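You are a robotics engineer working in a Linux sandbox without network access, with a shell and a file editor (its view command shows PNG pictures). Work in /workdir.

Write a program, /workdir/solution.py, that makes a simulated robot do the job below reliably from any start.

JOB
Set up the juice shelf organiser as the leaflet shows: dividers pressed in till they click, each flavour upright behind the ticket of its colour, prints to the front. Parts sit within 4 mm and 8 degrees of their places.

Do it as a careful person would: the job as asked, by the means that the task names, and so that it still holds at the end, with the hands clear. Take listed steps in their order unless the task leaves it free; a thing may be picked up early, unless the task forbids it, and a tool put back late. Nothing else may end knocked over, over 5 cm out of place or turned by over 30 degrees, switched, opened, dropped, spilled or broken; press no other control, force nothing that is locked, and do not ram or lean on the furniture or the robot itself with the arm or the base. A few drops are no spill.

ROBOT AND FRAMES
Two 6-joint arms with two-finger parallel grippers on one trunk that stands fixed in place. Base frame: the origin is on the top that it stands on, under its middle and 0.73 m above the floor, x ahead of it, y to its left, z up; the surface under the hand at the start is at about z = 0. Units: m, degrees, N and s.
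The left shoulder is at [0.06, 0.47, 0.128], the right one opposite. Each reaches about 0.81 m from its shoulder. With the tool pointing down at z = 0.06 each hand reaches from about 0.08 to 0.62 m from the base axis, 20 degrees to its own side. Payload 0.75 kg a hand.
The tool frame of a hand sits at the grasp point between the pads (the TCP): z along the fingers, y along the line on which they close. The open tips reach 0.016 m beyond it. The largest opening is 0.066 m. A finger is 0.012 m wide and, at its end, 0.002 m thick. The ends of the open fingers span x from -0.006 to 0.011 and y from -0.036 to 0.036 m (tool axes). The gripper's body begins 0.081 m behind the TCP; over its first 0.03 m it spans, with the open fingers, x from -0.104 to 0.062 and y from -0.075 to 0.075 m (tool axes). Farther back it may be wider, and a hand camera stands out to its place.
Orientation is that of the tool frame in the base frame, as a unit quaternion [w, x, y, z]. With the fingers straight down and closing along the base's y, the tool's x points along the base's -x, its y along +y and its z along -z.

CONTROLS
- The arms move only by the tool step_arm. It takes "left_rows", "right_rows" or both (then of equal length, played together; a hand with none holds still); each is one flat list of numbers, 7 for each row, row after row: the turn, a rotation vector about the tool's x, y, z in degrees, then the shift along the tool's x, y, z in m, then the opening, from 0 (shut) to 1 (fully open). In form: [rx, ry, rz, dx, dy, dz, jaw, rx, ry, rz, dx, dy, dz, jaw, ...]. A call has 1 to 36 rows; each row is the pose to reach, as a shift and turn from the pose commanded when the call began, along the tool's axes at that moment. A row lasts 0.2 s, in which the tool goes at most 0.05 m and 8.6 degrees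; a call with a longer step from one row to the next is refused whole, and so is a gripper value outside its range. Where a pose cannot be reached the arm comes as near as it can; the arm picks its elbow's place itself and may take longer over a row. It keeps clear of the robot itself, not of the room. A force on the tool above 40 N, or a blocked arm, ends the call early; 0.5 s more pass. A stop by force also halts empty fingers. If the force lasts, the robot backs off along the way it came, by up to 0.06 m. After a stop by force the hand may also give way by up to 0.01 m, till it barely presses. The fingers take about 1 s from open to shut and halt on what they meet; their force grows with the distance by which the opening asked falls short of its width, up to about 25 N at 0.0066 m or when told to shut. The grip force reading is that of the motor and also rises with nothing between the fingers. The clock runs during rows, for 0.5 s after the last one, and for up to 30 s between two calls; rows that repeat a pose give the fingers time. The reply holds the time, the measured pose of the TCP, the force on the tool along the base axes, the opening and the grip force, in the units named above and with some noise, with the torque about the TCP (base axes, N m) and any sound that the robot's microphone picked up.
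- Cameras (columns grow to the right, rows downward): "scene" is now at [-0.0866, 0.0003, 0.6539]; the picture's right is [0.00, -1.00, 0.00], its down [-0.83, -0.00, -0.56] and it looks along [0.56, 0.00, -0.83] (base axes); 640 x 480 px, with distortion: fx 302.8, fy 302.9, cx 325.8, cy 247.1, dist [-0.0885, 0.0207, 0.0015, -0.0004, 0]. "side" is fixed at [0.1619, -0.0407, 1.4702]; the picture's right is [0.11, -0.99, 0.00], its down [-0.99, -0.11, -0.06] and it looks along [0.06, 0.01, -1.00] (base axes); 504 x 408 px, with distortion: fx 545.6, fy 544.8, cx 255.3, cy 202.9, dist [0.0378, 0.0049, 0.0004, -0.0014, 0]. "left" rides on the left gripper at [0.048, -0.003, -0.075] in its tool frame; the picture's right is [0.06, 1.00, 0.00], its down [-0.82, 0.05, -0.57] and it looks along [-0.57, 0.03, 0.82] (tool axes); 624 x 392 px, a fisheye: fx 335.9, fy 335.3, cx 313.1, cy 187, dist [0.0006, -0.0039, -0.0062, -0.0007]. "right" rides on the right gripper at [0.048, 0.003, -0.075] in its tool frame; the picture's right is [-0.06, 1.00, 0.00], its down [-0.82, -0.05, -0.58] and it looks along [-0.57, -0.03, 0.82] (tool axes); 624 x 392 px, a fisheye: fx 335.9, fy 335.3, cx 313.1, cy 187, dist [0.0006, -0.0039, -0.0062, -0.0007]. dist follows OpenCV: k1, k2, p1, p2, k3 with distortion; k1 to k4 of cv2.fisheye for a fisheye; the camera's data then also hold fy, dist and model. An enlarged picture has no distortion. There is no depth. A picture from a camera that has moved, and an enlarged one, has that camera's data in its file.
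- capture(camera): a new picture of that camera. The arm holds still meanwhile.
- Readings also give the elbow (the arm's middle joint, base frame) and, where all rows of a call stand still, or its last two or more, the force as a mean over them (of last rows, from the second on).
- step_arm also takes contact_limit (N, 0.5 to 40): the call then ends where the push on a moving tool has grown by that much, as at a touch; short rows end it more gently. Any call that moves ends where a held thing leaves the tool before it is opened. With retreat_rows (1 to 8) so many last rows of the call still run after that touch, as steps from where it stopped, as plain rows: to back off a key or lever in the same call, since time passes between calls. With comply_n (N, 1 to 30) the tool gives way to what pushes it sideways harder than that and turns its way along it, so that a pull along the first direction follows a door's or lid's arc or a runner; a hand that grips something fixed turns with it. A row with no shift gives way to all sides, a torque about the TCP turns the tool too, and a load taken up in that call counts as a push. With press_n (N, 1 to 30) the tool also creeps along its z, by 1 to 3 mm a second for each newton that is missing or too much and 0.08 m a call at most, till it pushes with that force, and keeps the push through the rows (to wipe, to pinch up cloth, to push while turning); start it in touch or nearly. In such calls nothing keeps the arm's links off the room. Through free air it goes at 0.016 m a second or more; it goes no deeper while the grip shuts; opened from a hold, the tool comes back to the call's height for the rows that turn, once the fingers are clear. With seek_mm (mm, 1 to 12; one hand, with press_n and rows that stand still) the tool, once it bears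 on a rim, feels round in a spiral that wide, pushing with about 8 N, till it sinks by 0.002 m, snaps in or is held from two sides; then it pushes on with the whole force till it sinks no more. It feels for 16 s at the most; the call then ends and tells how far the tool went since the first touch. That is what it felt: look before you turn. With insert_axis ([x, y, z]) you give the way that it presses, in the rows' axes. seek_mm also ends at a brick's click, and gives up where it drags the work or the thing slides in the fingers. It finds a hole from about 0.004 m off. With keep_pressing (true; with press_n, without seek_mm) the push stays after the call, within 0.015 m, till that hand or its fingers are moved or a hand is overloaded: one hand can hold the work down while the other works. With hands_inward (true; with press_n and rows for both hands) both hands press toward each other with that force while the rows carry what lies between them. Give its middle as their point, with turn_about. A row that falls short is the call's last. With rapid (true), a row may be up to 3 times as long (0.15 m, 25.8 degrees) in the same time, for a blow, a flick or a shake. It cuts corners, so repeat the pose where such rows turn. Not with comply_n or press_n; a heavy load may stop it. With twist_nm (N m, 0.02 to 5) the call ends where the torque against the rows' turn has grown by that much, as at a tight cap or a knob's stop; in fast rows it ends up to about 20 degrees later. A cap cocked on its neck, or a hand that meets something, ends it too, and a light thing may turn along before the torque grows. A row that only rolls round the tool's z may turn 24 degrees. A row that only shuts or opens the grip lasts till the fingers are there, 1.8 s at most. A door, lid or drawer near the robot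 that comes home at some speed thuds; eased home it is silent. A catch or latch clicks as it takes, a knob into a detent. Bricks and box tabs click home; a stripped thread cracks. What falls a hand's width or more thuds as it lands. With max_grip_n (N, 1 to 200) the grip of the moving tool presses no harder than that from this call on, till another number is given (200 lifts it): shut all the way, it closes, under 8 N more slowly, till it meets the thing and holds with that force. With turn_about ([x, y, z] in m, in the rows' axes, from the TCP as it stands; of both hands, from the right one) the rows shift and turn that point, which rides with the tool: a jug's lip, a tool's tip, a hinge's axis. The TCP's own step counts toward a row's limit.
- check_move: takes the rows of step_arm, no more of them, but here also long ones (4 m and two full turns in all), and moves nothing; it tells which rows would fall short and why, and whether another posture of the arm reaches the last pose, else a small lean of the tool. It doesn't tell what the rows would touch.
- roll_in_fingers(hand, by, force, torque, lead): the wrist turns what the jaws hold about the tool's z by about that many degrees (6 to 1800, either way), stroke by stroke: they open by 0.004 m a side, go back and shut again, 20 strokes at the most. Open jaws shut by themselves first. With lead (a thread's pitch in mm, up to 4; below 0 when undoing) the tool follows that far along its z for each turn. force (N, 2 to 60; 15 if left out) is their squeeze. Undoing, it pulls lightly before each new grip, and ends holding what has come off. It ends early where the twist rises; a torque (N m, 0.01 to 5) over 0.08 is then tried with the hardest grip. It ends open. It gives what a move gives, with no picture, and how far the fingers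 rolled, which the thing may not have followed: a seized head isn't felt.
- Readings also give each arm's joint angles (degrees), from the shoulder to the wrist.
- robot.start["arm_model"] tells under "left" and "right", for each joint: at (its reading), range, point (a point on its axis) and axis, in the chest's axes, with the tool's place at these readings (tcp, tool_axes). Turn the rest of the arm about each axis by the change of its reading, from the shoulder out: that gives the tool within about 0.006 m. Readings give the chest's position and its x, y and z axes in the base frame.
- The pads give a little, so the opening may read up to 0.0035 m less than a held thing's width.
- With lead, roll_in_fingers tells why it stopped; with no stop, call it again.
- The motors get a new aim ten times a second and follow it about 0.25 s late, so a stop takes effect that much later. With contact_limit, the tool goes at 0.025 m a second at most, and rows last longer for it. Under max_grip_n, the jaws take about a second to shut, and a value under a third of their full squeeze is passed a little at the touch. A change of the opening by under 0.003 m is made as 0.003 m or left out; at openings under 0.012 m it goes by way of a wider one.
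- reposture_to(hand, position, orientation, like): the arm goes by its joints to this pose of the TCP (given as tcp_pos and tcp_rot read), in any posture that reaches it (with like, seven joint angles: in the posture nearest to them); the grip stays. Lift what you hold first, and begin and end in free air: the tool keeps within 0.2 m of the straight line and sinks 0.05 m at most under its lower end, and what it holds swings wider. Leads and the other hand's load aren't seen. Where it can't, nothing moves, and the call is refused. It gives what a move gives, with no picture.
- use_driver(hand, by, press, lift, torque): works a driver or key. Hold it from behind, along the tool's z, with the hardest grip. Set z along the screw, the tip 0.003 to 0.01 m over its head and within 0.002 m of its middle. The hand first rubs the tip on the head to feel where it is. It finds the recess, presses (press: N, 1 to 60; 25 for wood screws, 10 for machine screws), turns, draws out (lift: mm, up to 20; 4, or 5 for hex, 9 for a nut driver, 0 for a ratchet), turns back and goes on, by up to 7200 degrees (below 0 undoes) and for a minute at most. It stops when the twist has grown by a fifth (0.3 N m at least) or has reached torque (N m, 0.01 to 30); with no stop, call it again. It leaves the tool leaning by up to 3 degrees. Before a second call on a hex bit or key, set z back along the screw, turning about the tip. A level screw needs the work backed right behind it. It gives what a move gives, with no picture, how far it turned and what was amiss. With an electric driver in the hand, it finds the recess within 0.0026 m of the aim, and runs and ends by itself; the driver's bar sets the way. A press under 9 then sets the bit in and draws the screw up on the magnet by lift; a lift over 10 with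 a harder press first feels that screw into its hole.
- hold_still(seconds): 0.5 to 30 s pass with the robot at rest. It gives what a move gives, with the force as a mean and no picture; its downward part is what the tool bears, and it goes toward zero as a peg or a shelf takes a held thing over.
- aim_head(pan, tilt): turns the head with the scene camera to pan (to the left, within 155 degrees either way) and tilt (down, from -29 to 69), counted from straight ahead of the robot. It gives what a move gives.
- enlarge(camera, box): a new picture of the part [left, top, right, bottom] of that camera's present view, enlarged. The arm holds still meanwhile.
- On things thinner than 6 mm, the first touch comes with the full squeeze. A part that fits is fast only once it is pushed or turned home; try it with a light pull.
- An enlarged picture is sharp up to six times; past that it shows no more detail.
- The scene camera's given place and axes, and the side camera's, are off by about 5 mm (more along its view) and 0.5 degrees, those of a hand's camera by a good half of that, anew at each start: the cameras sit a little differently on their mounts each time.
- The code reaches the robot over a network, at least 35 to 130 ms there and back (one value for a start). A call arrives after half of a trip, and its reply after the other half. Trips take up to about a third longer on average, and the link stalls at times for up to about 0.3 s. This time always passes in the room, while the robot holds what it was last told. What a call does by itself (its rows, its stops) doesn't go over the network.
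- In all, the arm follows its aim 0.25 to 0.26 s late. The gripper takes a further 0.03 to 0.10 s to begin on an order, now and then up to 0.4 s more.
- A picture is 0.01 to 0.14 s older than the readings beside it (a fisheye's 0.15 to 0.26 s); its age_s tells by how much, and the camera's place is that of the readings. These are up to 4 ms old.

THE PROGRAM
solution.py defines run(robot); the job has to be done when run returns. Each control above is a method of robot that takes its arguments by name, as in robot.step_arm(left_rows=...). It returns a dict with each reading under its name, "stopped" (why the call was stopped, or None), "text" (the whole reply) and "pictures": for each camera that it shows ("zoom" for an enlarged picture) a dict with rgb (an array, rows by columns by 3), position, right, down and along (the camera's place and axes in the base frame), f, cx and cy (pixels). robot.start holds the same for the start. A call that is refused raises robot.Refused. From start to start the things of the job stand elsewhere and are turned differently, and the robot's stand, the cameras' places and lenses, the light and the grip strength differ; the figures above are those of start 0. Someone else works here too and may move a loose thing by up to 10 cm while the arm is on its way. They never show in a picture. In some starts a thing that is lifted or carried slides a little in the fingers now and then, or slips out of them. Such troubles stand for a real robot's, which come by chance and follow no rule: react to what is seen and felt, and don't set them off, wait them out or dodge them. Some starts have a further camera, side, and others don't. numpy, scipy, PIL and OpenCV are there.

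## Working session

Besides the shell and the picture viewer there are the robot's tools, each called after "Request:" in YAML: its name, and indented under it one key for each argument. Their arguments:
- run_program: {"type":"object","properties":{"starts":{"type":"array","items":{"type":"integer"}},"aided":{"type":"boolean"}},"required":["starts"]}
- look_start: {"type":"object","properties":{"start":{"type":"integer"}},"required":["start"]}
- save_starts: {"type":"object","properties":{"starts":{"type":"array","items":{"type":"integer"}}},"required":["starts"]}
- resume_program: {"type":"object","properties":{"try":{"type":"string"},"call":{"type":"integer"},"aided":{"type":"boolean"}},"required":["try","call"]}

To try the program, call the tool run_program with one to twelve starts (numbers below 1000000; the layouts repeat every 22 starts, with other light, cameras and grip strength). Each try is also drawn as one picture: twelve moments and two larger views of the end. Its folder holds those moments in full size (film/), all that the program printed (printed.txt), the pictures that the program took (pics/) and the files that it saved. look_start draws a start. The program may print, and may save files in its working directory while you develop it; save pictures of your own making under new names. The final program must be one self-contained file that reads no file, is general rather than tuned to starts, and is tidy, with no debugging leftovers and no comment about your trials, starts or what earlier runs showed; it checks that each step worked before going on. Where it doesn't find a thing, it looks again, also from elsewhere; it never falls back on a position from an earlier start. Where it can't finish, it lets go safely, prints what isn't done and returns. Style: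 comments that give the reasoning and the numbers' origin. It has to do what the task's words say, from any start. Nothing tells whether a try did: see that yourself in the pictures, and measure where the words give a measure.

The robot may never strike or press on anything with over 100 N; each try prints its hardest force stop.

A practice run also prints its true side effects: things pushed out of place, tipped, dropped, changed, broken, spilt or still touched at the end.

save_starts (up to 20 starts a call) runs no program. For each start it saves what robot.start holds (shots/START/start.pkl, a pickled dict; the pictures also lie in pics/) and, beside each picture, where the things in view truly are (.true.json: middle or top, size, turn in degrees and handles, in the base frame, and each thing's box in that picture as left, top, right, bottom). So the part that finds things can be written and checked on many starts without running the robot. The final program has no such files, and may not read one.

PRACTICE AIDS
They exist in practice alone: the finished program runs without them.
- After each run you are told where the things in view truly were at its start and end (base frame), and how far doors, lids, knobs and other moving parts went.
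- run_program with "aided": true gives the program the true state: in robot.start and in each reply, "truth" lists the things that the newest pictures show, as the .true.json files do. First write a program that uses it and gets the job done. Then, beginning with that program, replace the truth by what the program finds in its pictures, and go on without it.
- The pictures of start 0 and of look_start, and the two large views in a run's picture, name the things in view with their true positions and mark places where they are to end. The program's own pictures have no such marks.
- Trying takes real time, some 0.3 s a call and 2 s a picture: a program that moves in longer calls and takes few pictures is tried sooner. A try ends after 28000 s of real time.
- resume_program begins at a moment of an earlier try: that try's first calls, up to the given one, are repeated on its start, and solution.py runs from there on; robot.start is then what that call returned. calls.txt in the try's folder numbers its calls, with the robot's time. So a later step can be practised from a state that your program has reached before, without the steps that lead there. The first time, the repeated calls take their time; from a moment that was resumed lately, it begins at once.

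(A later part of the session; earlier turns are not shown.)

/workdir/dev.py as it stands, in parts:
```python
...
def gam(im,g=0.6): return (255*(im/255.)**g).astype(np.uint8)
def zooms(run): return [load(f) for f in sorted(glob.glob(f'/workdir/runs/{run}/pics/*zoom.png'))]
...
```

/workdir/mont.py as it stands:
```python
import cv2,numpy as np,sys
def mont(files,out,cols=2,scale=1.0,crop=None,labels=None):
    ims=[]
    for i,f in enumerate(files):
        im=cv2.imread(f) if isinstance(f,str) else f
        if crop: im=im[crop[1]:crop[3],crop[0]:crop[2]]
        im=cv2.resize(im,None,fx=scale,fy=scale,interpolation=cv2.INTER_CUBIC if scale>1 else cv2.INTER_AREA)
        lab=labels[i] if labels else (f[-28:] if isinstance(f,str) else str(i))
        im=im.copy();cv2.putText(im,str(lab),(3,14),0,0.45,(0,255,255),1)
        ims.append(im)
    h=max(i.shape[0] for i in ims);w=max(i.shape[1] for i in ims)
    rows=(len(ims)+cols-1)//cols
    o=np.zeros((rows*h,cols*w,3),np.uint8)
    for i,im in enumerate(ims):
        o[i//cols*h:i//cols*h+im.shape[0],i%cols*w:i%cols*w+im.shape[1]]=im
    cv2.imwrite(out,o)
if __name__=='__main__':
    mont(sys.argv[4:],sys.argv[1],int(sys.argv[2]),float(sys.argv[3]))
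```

Request:
run_program:
  starts: [8,11,12,13,14,15,16,17,18,19,20,21]
  aided: true

```text
start 8: the program ran to its end; ended at 10 s after 20 calls; force stops 0; side effects: none; picture: runs/009_start8/film.png
truly, at the start (base frame, m): lane deck middle [0.272, 0.015, 0.008], turned 69.0 degrees; back stop middle [0.333, 0.206, 0.036], turned -147.0 degrees; back stop middle [0.466, 0.319, 0.042], turned -94.0 degrees; back stop middle [0.41, 0.501, 0.036], turned -60.0 degrees; guava shelf ticket middle [0.265, 0.28, 0.031], turned -90.0 degrees; litchi shelf ticket middle [0.265, 0.43, 0.031], turned -90.0 degrees; orange shelf ticket middle [0.265, 0.355, 0.031], turned -90.0 degrees; guava drink carton middle [0.144, -0.249, 0.019], turned 119.0 degrees; litchi drink carton middle [0.294, -0.393, 0.068], turned 83.0 degrees; orange drink carton middle [0.129, -0.325, 0.024], turned -3.0 degrees; guava drink carton middle [0.5, -0.294, 0.068], turned -92.0 degrees; litchi drink carton middle [0.349, -0.274, 0.068], turned -66.0 degrees; orange drink carton middle [0.402, -0.178, 0.068], turned -122.0 degrees; lane divider middle [0.435, 0.46, 0.034], turned -90.0 degrees; lane divider middle [0.435, 0.424, 0.034], turned -90.0 degrees; lane divider middle [0.435, 0.388, 0.034], turned -90.0 degrees
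truly, at the end (base frame, m): lane deck middle [0.272, 0.015, 0.008], turned 69.0 degrees; back stop middle [0.333, 0.206, 0.036], turned -147.0 degrees; back stop middle [0.466, 0.319, 0.042], turned -94.0 degrees; back stop middle [0.41, 0.501, 0.036], turned -60.0 degrees; guava shelf ticket middle [0.265, 0.28, 0.031], turned -90.0 degrees; litchi shelf ticket middle [0.265, 0.43, 0.031], turned -90.0 degrees; orange shelf ticket middle [0.265, 0.355, 0.031], turned -90.0 degrees; guava drink carton middle [0.144, -0.249, 0.019], turned 119.0 degrees; litchi drink carton middle [0.294, -0.393, 0.068], turned 83.0 degrees; orange drink carton middle [0.129, -0.325, 0.024], turned -3.0 degrees; guava drink carton middle [0.5, -0.294, 0.068], turned -92.0 degrees; litchi drink carton middle [0.349, -0.274, 0.068], turned -66.0 degrees; orange drink carton middle [0.402, -0.178, 0.068], turned -122.0 degrees; lane divider middle [0.435, 0.46, 0.034], turned -90.0 degrees; lane divider middle [0.435, 0.424, 0.034], turned -90.0 degrees; lane divider middle [0.435, 0.388, 0.034], turned -90.0 degrees
16 s

start 11: the program ran to its end; ended at 11 s after 20 calls; force stops 0; side effects: none; picture: runs/009_start11/film.png
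truly, at the start (base frame, m): lane deck middle [0.287, -0.06, 0.008], turned 84.0 degrees; back stop middle [0.372, 0.258, 0.045], turned 32.0 degrees; back stop middle [0.495, 0.202, 0.018], turned 118.0 degrees; back stop middle [0.274, 0.258, 0.045], turned -51.0 degrees; guava shelf ticket middle [0.215, 0.23, 0.031], turned -90.0 degrees; litchi shelf ticket middle [0.215, 0.38, 0.031], turned -90.0 degrees; orange shelf ticket middle [0.215, 0.305, 0.031], turned -90.0 degrees; guava drink carton middle [0.107, -0.24, 0.06], turned 10.0 degrees; litchi drink carton middle [0.21, -0.379, 0.068], turned 3.0 degrees; orange drink carton middle [0.255, -0.315, 0.068], turned 43.0 degrees; guava drink carton middle [0.297, -0.554, 0.028], turned 92.0 degrees; litchi drink carton middle [0.425, -0.233, 0.068], turned 117.0 degrees; orange drink carton middle [0.422, -0.346, 0.068], turned -151.0 degrees; lane divider middle [0.385, 0.41, 0.034], turned -90.0 degrees; lane divider middle [0.385, 0.374, 0.034], turned -90.0 degrees; lane divider middle [0.385, 0.338, 0.034], turned -90.0 degrees
truly, at the end (base frame, m): lane deck middle [0.287, -0.06, 0.008], turned 84.0 degrees; back stop middle [0.372, 0.258, 0.045], turned 32.0 degrees; back stop middle [0.495, 0.202, 0.018], turned 118.0 degrees; back stop middle [0.274, 0.258, 0.045], turned -51.0 degrees; guava shelf ticket middle [0.215, 0.23, 0.031], turned -90.0 degrees; litchi shelf ticket middle [0.215, 0.38, 0.031], turned -90.0 degrees; orange shelf ticket middle [0.215, 0.305, 0.031], turned -90.0 degrees; guava drink carton middle [0.107, -0.24, 0.06], turned 10.0 degrees; litchi drink carton middle [0.21, -0.379, 0.068], turned 3.0 degrees; orange drink carton middle [0.255, -0.315, 0.068],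 turned 43.0 degrees; guava drink carton middle [0.297, -0.554, 0.028], turned 92.0 degrees; litchi drink carton middle [0.425, -0.233, 0.068], turned 117.0 degrees; orange drink carton middle [0.422, -0.346, 0.068], turned -151.0 degrees; lane divider middle [0.385, 0.41, 0.034], turned -90.0 degrees; lane divider middle [0.385, 0.374, 0.034], turned -90.0 degrees; lane divider middle [0.385, 0.338, 0.034], turned -90.0 degrees
17 s

start 12: the program ran to its end; ended at 9 s after 20 calls; force stops 0; side effects: none; picture: runs/009_start12/film.png
truly, at the start (base frame, m): lane deck middle [0.343, 0.044, 0.008], turned -80.0 degrees; back stop middle [0.574, 0.324, 0.014], turned 69.0 degrees; back stop middle [0.327, 0.332, 0.044], turned -76.0 degrees; back stop middle [0.344, 0.27, 0.046], turned -90.0 degrees; guava shelf ticket middle [0.265, 0.28, 0.031], turned -90.0 degrees; litchi shelf ticket middle [0.265, 0.43, 0.031], turned -90.0 degrees; orange shelf ticket middle [0.265, 0.355, 0.031], turned -90.0 degrees; guava drink carton middle [0.295, -0.451, 0.019], turned -178.0 degrees; litchi drink carton middle [0.13, -0.293, 0.06], turned -134.0 degrees; orange drink carton middle [0.165, -0.173, 0.06], turned 60.0 degrees; guava drink carton middle [0.52, -0.296, 0.068], turned 71.0 degrees; litchi drink carton middle [0.324, -0.289, 0.068], turned 171.0 degrees; orange drink carton middle [0.361, -0.364, 0.068], turned -172.0 degrees; lane divider middle [0.435, 0.46, 0.034], turned -90.0 degrees; lane divider middle [0.435, 0.424, 0.034], turned -90.0 degrees; lane divider middle [0.435, 0.388, 0.034], turned -90.0 degrees
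truly, at the end (base frame, m): lane deck middle [0.343, 0.044, 0.008], turned -80.0 degrees; back stop middle [0.574, 0.324, 0.014], turned 69.0 degrees; back stop middle [0.327, 0.332, 0.044], turned -76.0 degrees; back stop middle [0.344, 0.27, 0.046], turned -90.0 degrees; guava shelf ticket middle [0.265, 0.28, 0.031], turned -90.0 degrees; litchi shelf ticket middle [0.265, 0.43, 0.031], turned -90.0 degrees; orange shelf ticket middle [0.265, 0.355, 0.031], turned -90.0 degrees; guava drink carton middle [0.295, -0.451, 0.019], turned -178.0 degrees; litchi drink carton middle [0.13, -0.293, 0.06], turned -134.0 degrees; orange drink carton middle [0.165, -0.173, 0.06], turned 60.0 degrees; guava drink carton middle [0.52, -0.296, 0.068], turned 71.0 degrees; litchi drink carton middle [0.324, -0.289, 0.068], turned 171.0 degrees; orange drink carton middle [0.361, -0.364, 0.068], turned -172.0 degrees; lane divider middle [0.435, 0.46, 0.034], turned -90.0 degrees; lane divider middle [0.435, 0.424, 0.034], turned -90.0 degrees; lane divider middle [0.435, 0.388, 0.034], turned -90.0 degrees
16 s

start 13: the program ran to its end; ended at 8 s after 20 calls; force stops 0; side effects: none; picture: runs/009_start13/film.png
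truly, at the start (base frame, m): lane deck middle [0.288, 0.062, 0.008], turned 16.0 degrees; back stop middle [0.454, 0.262, 0.044], turned -105.0 degrees; back stop middle [0.405, 0.351, 0.042], turned -68.0 degrees; back stop middle [0.335, 0.206, 0.036], turned -161.0 degrees; guava shelf ticket middle [0.251, 0.288, 0.031], turned -82.0 degrees; litchi shelf ticket middle [0.229, 0.436, 0.031], turned -82.0 degrees; orange shelf ticket middle [0.24, 0.362, 0.031], turned -82.0 degrees; guava drink carton middle [0.279, -0.152, 0.068], turned 138.0 degrees; litchi drink carton middle [0.228, -0.312, 0.068], turned -170.0 degrees; orange drink carton middle [0.074, -0.143, 0.06], turned 64.0 degrees; guava drink carton middle [0.511, -0.331, 0.068], turned -169.0 degrees; litchi drink carton middle [0.375, -0.346, 0.068], turned -20.0 degrees; orange drink carton middle [0.492, -0.18, 0.068], turned 70.0 degrees; lane divider middle [0.393, 0.49, 0.034], turned -82.0 degrees; lane divider middle [0.398, 0.455, 0.034], turned -82.0 degrees; lane divider middle [0.403, 0.419, 0.034], turned -82.0 degrees
truly, at the end (base frame, m): lane deck middle [0.288, 0.062, 0.008], turned 16.0 degrees; back stop middle [0.454, 0.262, 0.044], turned -105.0 degrees; back stop middle [0.405, 0.351, 0.042], turned -68.0 degrees; back stop middle [0.335, 0.206, 0.036], turned -161.0 degrees; guava shelf ticket middle [0.251, 0.288, 0.031], turned -82.0 degrees; litchi shelf ticket middle [0.229, 0.436, 0.031], turned -82.0 degrees; orange shelf ticket middle [0.24, 0.362, 0.031], turned -82.0 degrees; guava drink carton middle [0.279, -0.152, 0.068], turned 138.0 degrees; litchi drink carton middle [0.228, -0.312, 0.068], turned -170.0 degrees; orange drink carton middle [0.074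, -0.143, 0.06], turned 64.0 degrees; guava drink carton middle [0.511, -0.331, 0.068], turned -169.0 degrees; litchi drink carton middle [0.375, -0.346, 0.068], turned -20.0 degrees; orange drink carton middle [0.492, -0.18, 0.068], turned 70.0 degrees; lane divider middle [0.393, 0.49, 0.034], turned -82.0 degrees; lane divider middle [0.398, 0.455, 0.034], turned -82.0 degrees; lane divider middle [0.403, 0.419, 0.034], turned -82.0 degrees
15 s

start 14: the program ran to its end; ended at 10 s after 20 calls; force stops 0; side effects: none; picture: runs/009_start14/film.png
truly, at the start (base frame, m): lane deck middle [0.375, -0.048, 0.008], turned 157.0 degrees; back stop middle [0.441, 0.231, 0.042], turned 177.0 degrees; back stop middle [0.362, 0.147, 0.045], turned -117.0 degrees; back stop middle [0.331, 0.232, 0.041], turned -177.0 degrees; guava shelf ticket middle [0.219, 0.196, 0.031], turned -92.0 degrees; litchi shelf ticket middle [0.224, 0.346, 0.031], turned -92.0 degrees; orange shelf ticket middle [0.221, 0.271, 0.031], turned -92.0 degrees; guava drink carton middle [0.465, -0.514, 0.023], turned 72.0 degrees; litchi drink carton middle [0.19, -0.586, 0.019], turned -27.0 degrees; orange drink carton middle [0.206, -0.255, 0.068], turned 86.0 degrees; guava drink carton middle [0.481, -0.411, 0.068], turned 179.0 degrees; litchi drink carton middle [0.331, -0.355, 0.068], turned 113.0 degrees; orange drink carton middle [0.392, -0.322, 0.068], turned -99.0 degrees; lane divider middle [0.395, 0.37, 0.034], turned -92.0 degrees; lane divider middle [0.394, 0.334, 0.034], turned -92.0 degrees; lane divider middle [0.392, 0.298, 0.034], turned -92.0 degrees
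truly, at the end (base frame, m): lane deck middle [0.375, -0.048, 0.008], turned 157.0 degrees; back stop middle [0.441, 0.231, 0.042], turned 177.0 degrees; back stop middle [0.362, 0.147, 0.045], turned -117.0 degrees; back stop middle [0.331, 0.232, 0.041], turned -177.0 degrees; guava shelf ticket middle [0.219, 0.196, 0.031], turned -92.0 degrees; litchi shelf ticket middle [0.224, 0.346, 0.031], turned -92.0 degrees; orange shelf ticket middle [0.221, 0.271, 0.031], turned -92.0 degrees; guava drink carton middle [0.465, -0.514, 0.023], turned 72.0 degrees; litchi drink carton middle [0.19, -0.586, 0.019], turned -27.0 degrees; orange drink carton middle [0.206, -0.255, 0.068], turned 86.0 degrees; guava drink carton middle [0.481, -0.411, 0.068], turned 179.0 degrees; litchi drink carton middle [0.331, -0.355, 0.068], turned 113.0 degrees; orange drink carton middle [0.392, -0.322, 0.068], turned -99.0 degrees; lane divider middle [0.395, 0.37, 0.034], turned -92.0 degrees; lane divider middle [0.394, 0.334, 0.034], turned -92.0 degrees; lane divider middle [0.392, 0.298, 0.034], turned -92.0 degrees
16 s

start 15: the program ran to its end; ended at 8 s after 20 calls; force stops 0; side effects: none; picture: runs/009_start15/film.png
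truly, at the start (base frame, m): lane deck middle [0.316, 0.031, 0.008], turned -10.0 degrees; back stop middle [0.484, 0.27, 0.046], turned -90.0 degrees; back stop middle [0.325, 0.35, 0.044], turned -59.0 degrees; back stop middle [0.429, 0.32, 0.042], turned 171.0 degrees; guava shelf ticket middle [0.265, 0.28, 0.031], turned -90.0 degrees; litchi shelf ticket middle [0.265, 0.43, 0.031], turned -90.0 degrees; orange shelf ticket middle [0.265, 0.355, 0.031], turned -90.0 degrees; guava drink carton middle [0.241, -0.067, 0.03], turned -169.0 degrees; litchi drink carton middle [0.174, -0.285, 0.06], turned -132.0 degrees; orange drink carton middle [0.131, -0.197, 0.06], turned -41.0 degrees; guava drink carton middle [0.324, -0.262, 0.068], turned 10.0 degrees; litchi drink carton middle [0.477, -0.287, 0.068], turned -120.0 degrees; orange drink carton middle [0.45, -0.395, 0.068], turned 135.0 degrees; lane divider middle [0.435, 0.46, 0.034], turned -90.0 degrees; lane divider middle [0.435, 0.424, 0.034], turned -90.0 degrees; lane divider middle [0.435, 0.388, 0.034], turned -90.0 degrees
truly, at the end (base frame, m): lane deck middle [0.316, 0.031, 0.008], turned -10.0 degrees; back stop middle [0.484, 0.27, 0.046], turned -90.0 degrees; back stop middle [0.325, 0.35, 0.044], turned -59.0 degrees; back stop middle [0.429, 0.32, 0.042], turned 171.0 degrees; guava shelf ticket middle [0.265, 0.28, 0.031], turned -90.0 degrees; litchi shelf ticket middle [0.265, 0.43, 0.031], turned -90.0 degrees; orange shelf ticket middle [0.265, 0.355, 0.031], turned -90.0 degrees; guava drink carton middle [0.241, -0.067, 0.03], turned -169.0 degrees; litchi drink carton middle [0.174, -0.285, 0.06], turned -132.0 degrees; orange drink carton middle [0.131, -0.197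, 0.06], turned -41.0 degrees; guava drink carton middle [0.324, -0.262, 0.068], turned 10.0 degrees; litchi drink carton middle [0.477, -0.287, 0.068], turned -120.0 degrees; orange drink carton middle [0.45, -0.395, 0.068], turned 135.0 degrees; lane divider middle [0.435, 0.46, 0.034], turned -90.0 degrees; lane divider middle [0.435, 0.424, 0.034], turned -90.0 degrees; lane divider middle [0.435, 0.388, 0.034], turned -90.0 degrees
12 s

start 16: the program ran to its end; ended at 9 s after 20 calls; force stops 0; side effects: none; picture: runs/009_start16/film.png
truly, at the start (base frame, m): lane deck middle [0.286, 0.014, 0.008], turned 88.0 degrees; back stop middle [0.322, 0.358, 0.044], turned 70.0 degrees; back stop middle [0.336, 0.208, 0.036], turned -134.0 degrees; back stop middle [0.47, 0.208, 0.036], turned 164.0 degrees; guava shelf ticket middle [0.25, 0.326, 0.031], turned -96.0 degrees; litchi shelf ticket middle [0.266, 0.475, 0.031], turned -96.0 degrees; orange shelf ticket middle [0.258, 0.4, 0.031], turned -96.0 degrees; guava drink carton middle [0.168, -0.145, 0.06], turned -175.0 degrees; litchi drink carton middle [0.268, -0.234, 0.068], turned -30.0 degrees; orange drink carton middle [0.143, -0.333, 0.024], turned 41.0 degrees; guava drink carton middle [0.547, -0.497, 0.021], turned 5.0 degrees; litchi drink carton middle [0.494, -0.165, 0.068], turned -117.0 degrees; orange drink carton middle [0.481, -0.312, 0.068], turned 61.0 degrees; lane divider middle [0.438, 0.487, 0.034], turned -96.0 degrees; lane divider middle [0.434, 0.451, 0.034], turned -96.0 degrees; lane divider middle [0.43, 0.415, 0.034], turned -96.0 degrees
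truly, at the end (base frame, m): lane deck middle [0.286, 0.014, 0.008], turned 88.0 degrees; back stop middle [0.322, 0.358, 0.044], turned 70.0 degrees; back stop middle [0.336, 0.208, 0.036], turned -134.0 degrees; back stop middle [0.47, 0.208, 0.036], turned 164.0 degrees; guava shelf ticket middle [0.25, 0.326, 0.031], turned -96.0 degrees; litchi shelf ticket middle [0.266, 0.475, 0.031], turned -96.0 degrees; orange shelf ticket middle [0.258, 0.4, 0.031], turned -96.0 degrees; guava drink carton middle [0.168, -0.145, 0.06], turned -175.0 degrees; litchi drink carton middle [0.268, -0.234, 0.068], turned -30.0 degrees; orange drink carton middle [0.143, -0.333, 0.024], turned 41.0 degrees; guava drink carton middle [0.547, -0.497, 0.021], turned 5.0 degrees; litchi drink carton middle [0.494, -0.165, 0.068], turned -117.0 degrees; orange drink carton middle [0.481, -0.312, 0.068], turned 61.0 degrees; lane divider middle [0.438, 0.487, 0.034], turned -96.0 degrees; lane divider middle [0.434, 0.451, 0.034], turned -96.0 degrees; lane divider middle [0.43, 0.415, 0.034], turned -96.0 degrees
13 s

start 17: the program ran to its end; ended at 11 s after 20 calls; force stops 0; side effects: none; picture: runs/009_start17/film.png
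truly, at the start (base frame, m): lane deck middle [0.314, 0.021, 0.008], turned 159.0 degrees; back stop middle [0.32, 0.32, 0.044], turned 160.0 degrees; back stop middle [0.321, 0.476, 0.044], turned -179.0 degrees; back stop middle [0.396, 0.323, 0.044], turned -23.0 degrees; guava shelf ticket middle [0.268, 0.288, 0.031], turned -88.0 degrees; litchi shelf ticket middle [0.263, 0.438, 0.031], turned -88.0 degrees; orange shelf ticket middle [0.266, 0.363, 0.031], turned -88.0 degrees; guava drink carton middle [0.121, -0.32, 0.06], turned 50.0 degrees; litchi drink carton middle [0.133, -0.144, 0.024], turned 160.0 degrees; orange drink carton middle [0.144, -0.22, 0.06], turned -8.0 degrees; guava drink carton middle [0.448, -0.169, 0.068], turned -10.0 degrees; litchi drink carton middle [0.477, -0.277, 0.068], turned -25.0 degrees; orange drink carton middle [0.355, -0.267, 0.068], turned 18.0 degrees; lane divider middle [0.432, 0.473, 0.034], turned -88.0 degrees; lane divider middle [0.434, 0.437, 0.034], turned -88.0 degrees; lane divider middle [0.435, 0.401, 0.034], turned -88.0 degrees
truly, at the end (base frame, m): lane deck middle [0.314, 0.021, 0.008], turned 159.0 degrees; back stop middle [0.32, 0.32, 0.044], turned 160.0 degrees; back stop middle [0.321, 0.476, 0.044], turned -179.0 degrees; back stop middle [0.396, 0.323, 0.044], turned -23.0 degrees; guava shelf ticket middle [0.268, 0.288, 0.031], turned -88.0 degrees; litchi shelf ticket middle [0.263, 0.438, 0.031], turned -88.0 degrees; orange shelf ticket middle [0.266, 0.363, 0.031], turned -88.0 degrees; guava drink carton middle [0.121, -0.32, 0.06], turned 50.0 degrees; litchi drink carton middle [0.133, -0.144, 0.024], turned 160.0 degrees; orange drink carton middle [0.144, -0.22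, 0.06], turned -8.0 degrees; guava drink carton middle [0.448, -0.169, 0.068], turned -10.0 degrees; litchi drink carton middle [0.477, -0.277, 0.068], turned -25.0 degrees; orange drink carton middle [0.355, -0.267, 0.068], turned 18.0 degrees; lane divider middle [0.432, 0.473, 0.034], turned -88.0 degrees; lane divider middle [0.434, 0.437, 0.034], turned -88.0 degrees; lane divider middle [0.435, 0.401, 0.034], turned -88.0 degrees
17 s

start 18: the program ran to its end; ended at 9 s after 20 calls; force stops 0; side effects: none; picture: runs/009_start18/film.png
truly, at the start (base frame, m): lane deck middle [0.3, 0.044, 0.008], turned 24.0 degrees; back stop middle [0.533, 0.312, 0.014], turned 169.0 degrees; back stop middle [0.4, 0.287, 0.043], turned -83.0 degrees; back stop middle [0.315, 0.342, 0.044], turned 78.0 degrees; guava shelf ticket middle [0.253, 0.237, 0.031], turned -87.0 degrees; litchi shelf ticket middle [0.246, 0.387, 0.031], turned -87.0 degrees; orange shelf ticket middle [0.25, 0.312, 0.031], turned -87.0 degrees; guava drink carton middle [0.154, -0.196, 0.019], turned -48.0 degrees; litchi drink carton middle [0.26, -0.388, 0.068], turned -42.0 degrees; orange drink carton middle [0.075, -0.239, 0.06], turned 53.0 degrees; guava drink carton middle [0.349, -0.36, 0.068], turned 33.0 degrees; litchi drink carton middle [0.506, -0.391, 0.068], turned 68.0 degrees; orange drink carton middle [0.388, -0.067, 0.019], turned -29.0 degrees; lane divider middle [0.415, 0.425, 0.034], turned -87.0 degrees; lane divider middle [0.416, 0.389, 0.034], turned -87.0 degrees; lane divider middle [0.418, 0.353, 0.034], turned -87.0 degrees
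truly, at the end (base frame, m): lane deck middle [0.3, 0.044, 0.008], turned 24.0 degrees; back stop middle [0.533, 0.312, 0.014], turned 169.0 degrees; back stop middle [0.4, 0.287, 0.043], turned -83.0 degrees; back stop middle [0.315, 0.342, 0.044], turned 78.0 degrees; guava shelf ticket middle [0.253, 0.237, 0.031], turned -87.0 degrees; litchi shelf ticket middle [0.246, 0.387, 0.031], turned -87.0 degrees; orange shelf ticket middle [0.25, 0.312, 0.031], turned -87.0 degrees; guava drink carton middle [0.154, -0.196, 0.019], turned -48.0 degrees; litchi drink carton middle [0.26, -0.388, 0.068], turned -42.0 degrees; orange drink carton middle [0.075, -0.239, 0.06], turned 53.0 degrees; guava drink carton middle [0.349, -0.36, 0.068], turned 33.0 degrees; litchi drink carton middle [0.506, -0.391, 0.068], turned 68.0 degrees; orange drink carton middle [0.388, -0.067, 0.019], turned -29.0 degrees; lane divider middle [0.415, 0.425, 0.034], turned -87.0 degrees; lane divider middle [0.416, 0.389, 0.034], turned -87.0 degrees; lane divider middle [0.418, 0.353, 0.034], turned -87.0 degrees
14 s

start 19: the program ran to its end; ended at 11 s after 20 calls; force stops 0; side effects: none; picture: runs/009_start19/film.png
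truly, at the start (base frame, m): lane deck middle [0.301, 0.026, 0.008], turned -100.0 degrees; back stop middle [0.463, 0.186, 0.014], turned -29.0 degrees; back stop middle [0.332, 0.214, 0.036], turned -89.0 degrees; back stop middle [0.384, 0.238, 0.045], turned -151.0 degrees; guava shelf ticket middle [0.263, 0.287, 0.031], turned -91.0 degrees; litchi shelf ticket middle [0.267, 0.437, 0.031], turned -91.0 degrees; orange shelf ticket middle [0.265, 0.362, 0.031], turned -91.0 degrees; guava drink carton middle [0.25, -0.177, 0.068], turned -53.0 degrees; litchi drink carton middle [0.272, -0.497, 0.024], turned -25.0 degrees; orange drink carton middle [0.225, -0.275, 0.068], turned 1.0 degrees; guava drink carton middle [0.349, -0.153, 0.068], turned 42.0 degrees; litchi drink carton middle [0.496, -0.152, 0.068], turned -168.0 degrees; orange drink carton middle [0.385, -0.358, 0.068], turned -57.0 degrees; lane divider middle [0.438, 0.462, 0.034], turned -91.0 degrees; lane divider middle [0.437, 0.426, 0.034], turned -91.0 degrees; lane divider middle [0.436, 0.39, 0.034], turned -91.0 degrees
truly, at the end (base frame, m): lane deck middle [0.301, 0.026, 0.008], turned -100.0 degrees; back stop middle [0.463, 0.186, 0.014], turned -29.0 degrees; back stop middle [0.332, 0.214, 0.036], turned -89.0 degrees; back stop middle [0.384, 0.238, 0.045], turned -151.0 degrees; guava shelf ticket middle [0.263, 0.287, 0.031], turned -91.0 degrees; litchi shelf ticket middle [0.267, 0.437, 0.031], turned -91.0 degrees; orange shelf ticket middle [0.265, 0.362, 0.031], turned -91.0 degrees; guava drink carton middle [0.25, -0.177, 0.068], turned -53.0 degrees; litchi drink carton middle [0.272, -0.497, 0.024], turned -25.0 degrees; orange drink carton middle [0.225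, -0.275, 0.068], turned 1.0 degrees; guava drink carton middle [0.349, -0.153, 0.068], turned 42.0 degrees; litchi drink carton middle [0.496, -0.152, 0.068], turned -168.0 degrees; orange drink carton middle [0.385, -0.358, 0.068], turned -57.0 degrees; lane divider middle [0.438, 0.462, 0.034], turned -91.0 degrees; lane divider middle [0.437, 0.426, 0.034], turned -91.0 degrees; lane divider middle [0.436, 0.39, 0.034], turned -91.0 degrees
16 s

start 20: the program ran to its end; ended at 11 s after 20 calls; force stops 0; side effects: none; picture: runs/009_start20/film.png
truly, at the start (base frame, m): lane deck middle [0.237, -0.007, 0.008], turned 95.0 degrees; back stop middle [0.436, 0.126, 0.018], turned 121.0 degrees; back stop middle [0.267, 0.182, 0.044], turned 110.0 degrees; back stop middle [0.268, 0.295, 0.044], turned 116.0 degrees; guava shelf ticket middle [0.215, 0.23, 0.031], turned -90.0 degrees; litchi shelf ticket middle [0.215, 0.38, 0.031], turned -90.0 degrees; orange shelf ticket middle [0.215, 0.305, 0.031], turned -90.0 degrees; guava drink carton middle [0.269, -0.337, 0.068], turned -48.0 degrees; litchi drink carton middle [0.178, -0.321, 0.068], turned -125.0 degrees; orange drink carton middle [0.18, -0.234, 0.068], turned 30.0 degrees; guava drink carton middle [0.383, -0.392, 0.068], turned 124.0 degrees; litchi drink carton middle [0.287, -0.221, 0.068], turned -42.0 degrees; orange drink carton middle [0.465, -0.376, 0.068], turned -155.0 degrees; lane divider middle [0.385, 0.41, 0.034], turned -90.0 degrees; lane divider middle [0.385, 0.374, 0.034], turned -90.0 degrees; lane divider middle [0.385, 0.338, 0.034], turned -90.0 degrees
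truly, at the end (base frame, m): lane deck middle [0.237, -0.007, 0.008], turned 95.0 degrees; back stop middle [0.436, 0.126, 0.018], turned 121.0 degrees; back stop middle [0.267, 0.182, 0.044], turned 110.0 degrees; back stop middle [0.268, 0.295, 0.044], turned 116.0 degrees; guava shelf ticket middle [0.215, 0.23, 0.031], turned -90.0 degrees; litchi shelf ticket middle [0.215, 0.38, 0.031], turned -90.0 degrees; orange shelf ticket middle [0.215, 0.305, 0.031], turned -90.0 degrees; guava drink carton middle [0.269, -0.337, 0.068], turned -48.0 degrees; litchi drink carton middle [0.178, -0.321, 0.068], turned -125.0 degrees; orange drink carton middle [0.18, -0.234, 0.068], turned 30.0 degrees; guava drink carton middle [0.383, -0.392, 0.068], turned 124.0 degrees; litchi drink carton middle [0.287, -0.221, 0.068], turned -42.0 degrees; orange drink carton middle [0.465, -0.376, 0.068], turned -155.0 degrees; lane divider middle [0.385, 0.41, 0.034], turned -90.0 degrees; lane divider middle [0.385, 0.374, 0.034], turned -90.0 degrees; lane divider middle [0.385, 0.338, 0.034], turned -90.0 degrees
16 s

start 21: the program ran to its end; ended at 12 s after 20 calls; force stops 0; side effects: none; picture: runs/009_start21/film.png
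truly, at the start (base frame, m): lane deck middle [0.368, 0.048, 0.008], turned -93.0 degrees; back stop middle [0.539, 0.338, 0.016], turned 123.0 degrees; back stop middle [0.352, 0.34, 0.044], turned -64.0 degrees; back stop middle [0.332, 0.261, 0.044], turned 93.0 degrees; guava shelf ticket middle [0.252, 0.311, 0.031], turned -90.0 degrees; litchi shelf ticket middle [0.252, 0.461, 0.031], turned -90.0 degrees; orange shelf ticket middle [0.252, 0.386, 0.031], turned -90.0 degrees; guava drink carton middle [0.315, -0.294, 0.068], turned -13.0 degrees; litchi drink carton middle [0.225, -0.299, 0.068], turned 92.0 degrees; orange drink carton middle [0.17, -0.173, 0.06], turned 164.0 degrees; guava drink carton middle [0.427, -0.474, 0.024], turned -32.0 degrees; litchi drink carton middle [0.521, -0.056, 0.019], turned 176.0 degrees; orange drink carton middle [0.513, -0.295, 0.068], turned -58.0 degrees; lane divider middle [0.422, 0.49, 0.034], turned -90.0 degrees; lane divider middle [0.422, 0.454, 0.034], turned -90.0 degrees; lane divider middle [0.422, 0.418, 0.034], turned -90.0 degrees
truly, at the end (base frame, m): lane deck middle [0.368, 0.048, 0.008], turned -93.0 degrees; back stop middle [0.539, 0.338, 0.016], turned 123.0 degrees; back stop middle [0.352, 0.34, 0.044], turned -64.0 degrees; back stop middle [0.332, 0.261, 0.044], turned 93.0 degrees; guava shelf ticket middle [0.252, 0.311, 0.031], turned -90.0 degrees; litchi shelf ticket middle [0.252, 0.461, 0.031], turned -90.0 degrees; orange shelf ticket middle [0.252, 0.386, 0.031], turned -90.0 degrees; guava drink carton middle [0.315, -0.294, 0.068], turned -13.0 degrees; litchi drink carton middle [0.225, -0.299, 0.068], turned 92.0 degrees; orange drink carton middle [0.17, -0.173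, 0.06], turned 164.0 degrees; guava drink carton middle [0.427, -0.474, 0.024], turned -32.0 degrees; litchi drink carton middle [0.521, -0.056, 0.019], turned 176.0 degrees; orange drink carton middle [0.513, -0.295, 0.068], turned -58.0 degrees; lane divider middle [0.422, 0.49, 0.034], turned -90.0 degrees; lane divider middle [0.422, 0.454, 0.034], turned -90.0 degrees; lane divider middle [0.422, 0.418, 0.034], turned -90.0 degrees
16 s
```

```bash
cd /workdir && cat >> dev.py <<'E'
def rundir(s): return f'009_start{s}' if s==8 or s>10 else f'008_start{s}'
def mosaic(pics,f=1100.):
    x0=min(-p['cx']/p['f'] for p in pics); x1=max((639-p['cx'])/p['f'] for p in pics)
    y0=min(-p['cy']/p['f'] for p in pics); y1=max((479-p['cy'])/p['f'] for p in pics)
    W,H=int((x1-x0)*f),int((y1-y0)*f); cx,cy=-x0*f,-y0*f
    out=np.zeros((H,W,3),np.uint8)
    for p in pics:
        k=f/p['f']; A=np.array([[k,0,cx-k*p['cx']],[0,k,cy-k*p['cy']]])
        cv2.warpAffine(p['rgb'],A,(W,H),out,cv2.INTER_LINEAR,cv2.BORDER_TRANSPARENT)
    return dict(pics[0],rgb=out,f=f,cx=cx,cy=cy)
E
cat > exp/v1.py <<'E'
from dev import *
ims=[]
for s in map(int,sys.argv[2:]):
    Z=zooms(rundir(s)); m=mosaic(Z[:12])
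    if s==int(sys.argv[2]): print([(round(p['f']),round(p['cx']),round(p['cy'])) for p in Z[:12]],m['rgb'].shape)
    ims.append(gam(m['rgb'],.75)[:,:,::-1])
mont(ims,'v/a.png',2,float(sys.argv[1]),labels=sys.argv[2:])
E
./py exp/v1.py .4 6 7 9 10 14 15
```

```text
[(1339, 1168, 726), (1435, 608, 744), (1430, 4, 743), (1327, -549, 723), (1374, 1180, 296), (1489, 614, 297), (1484, -1, 296), (1363, -562, 295), (1356, 1174, -142), (1467, 613, -161), (1464, 0, -161), (1344, -555, -140)] (1105, 1944, 3)
```

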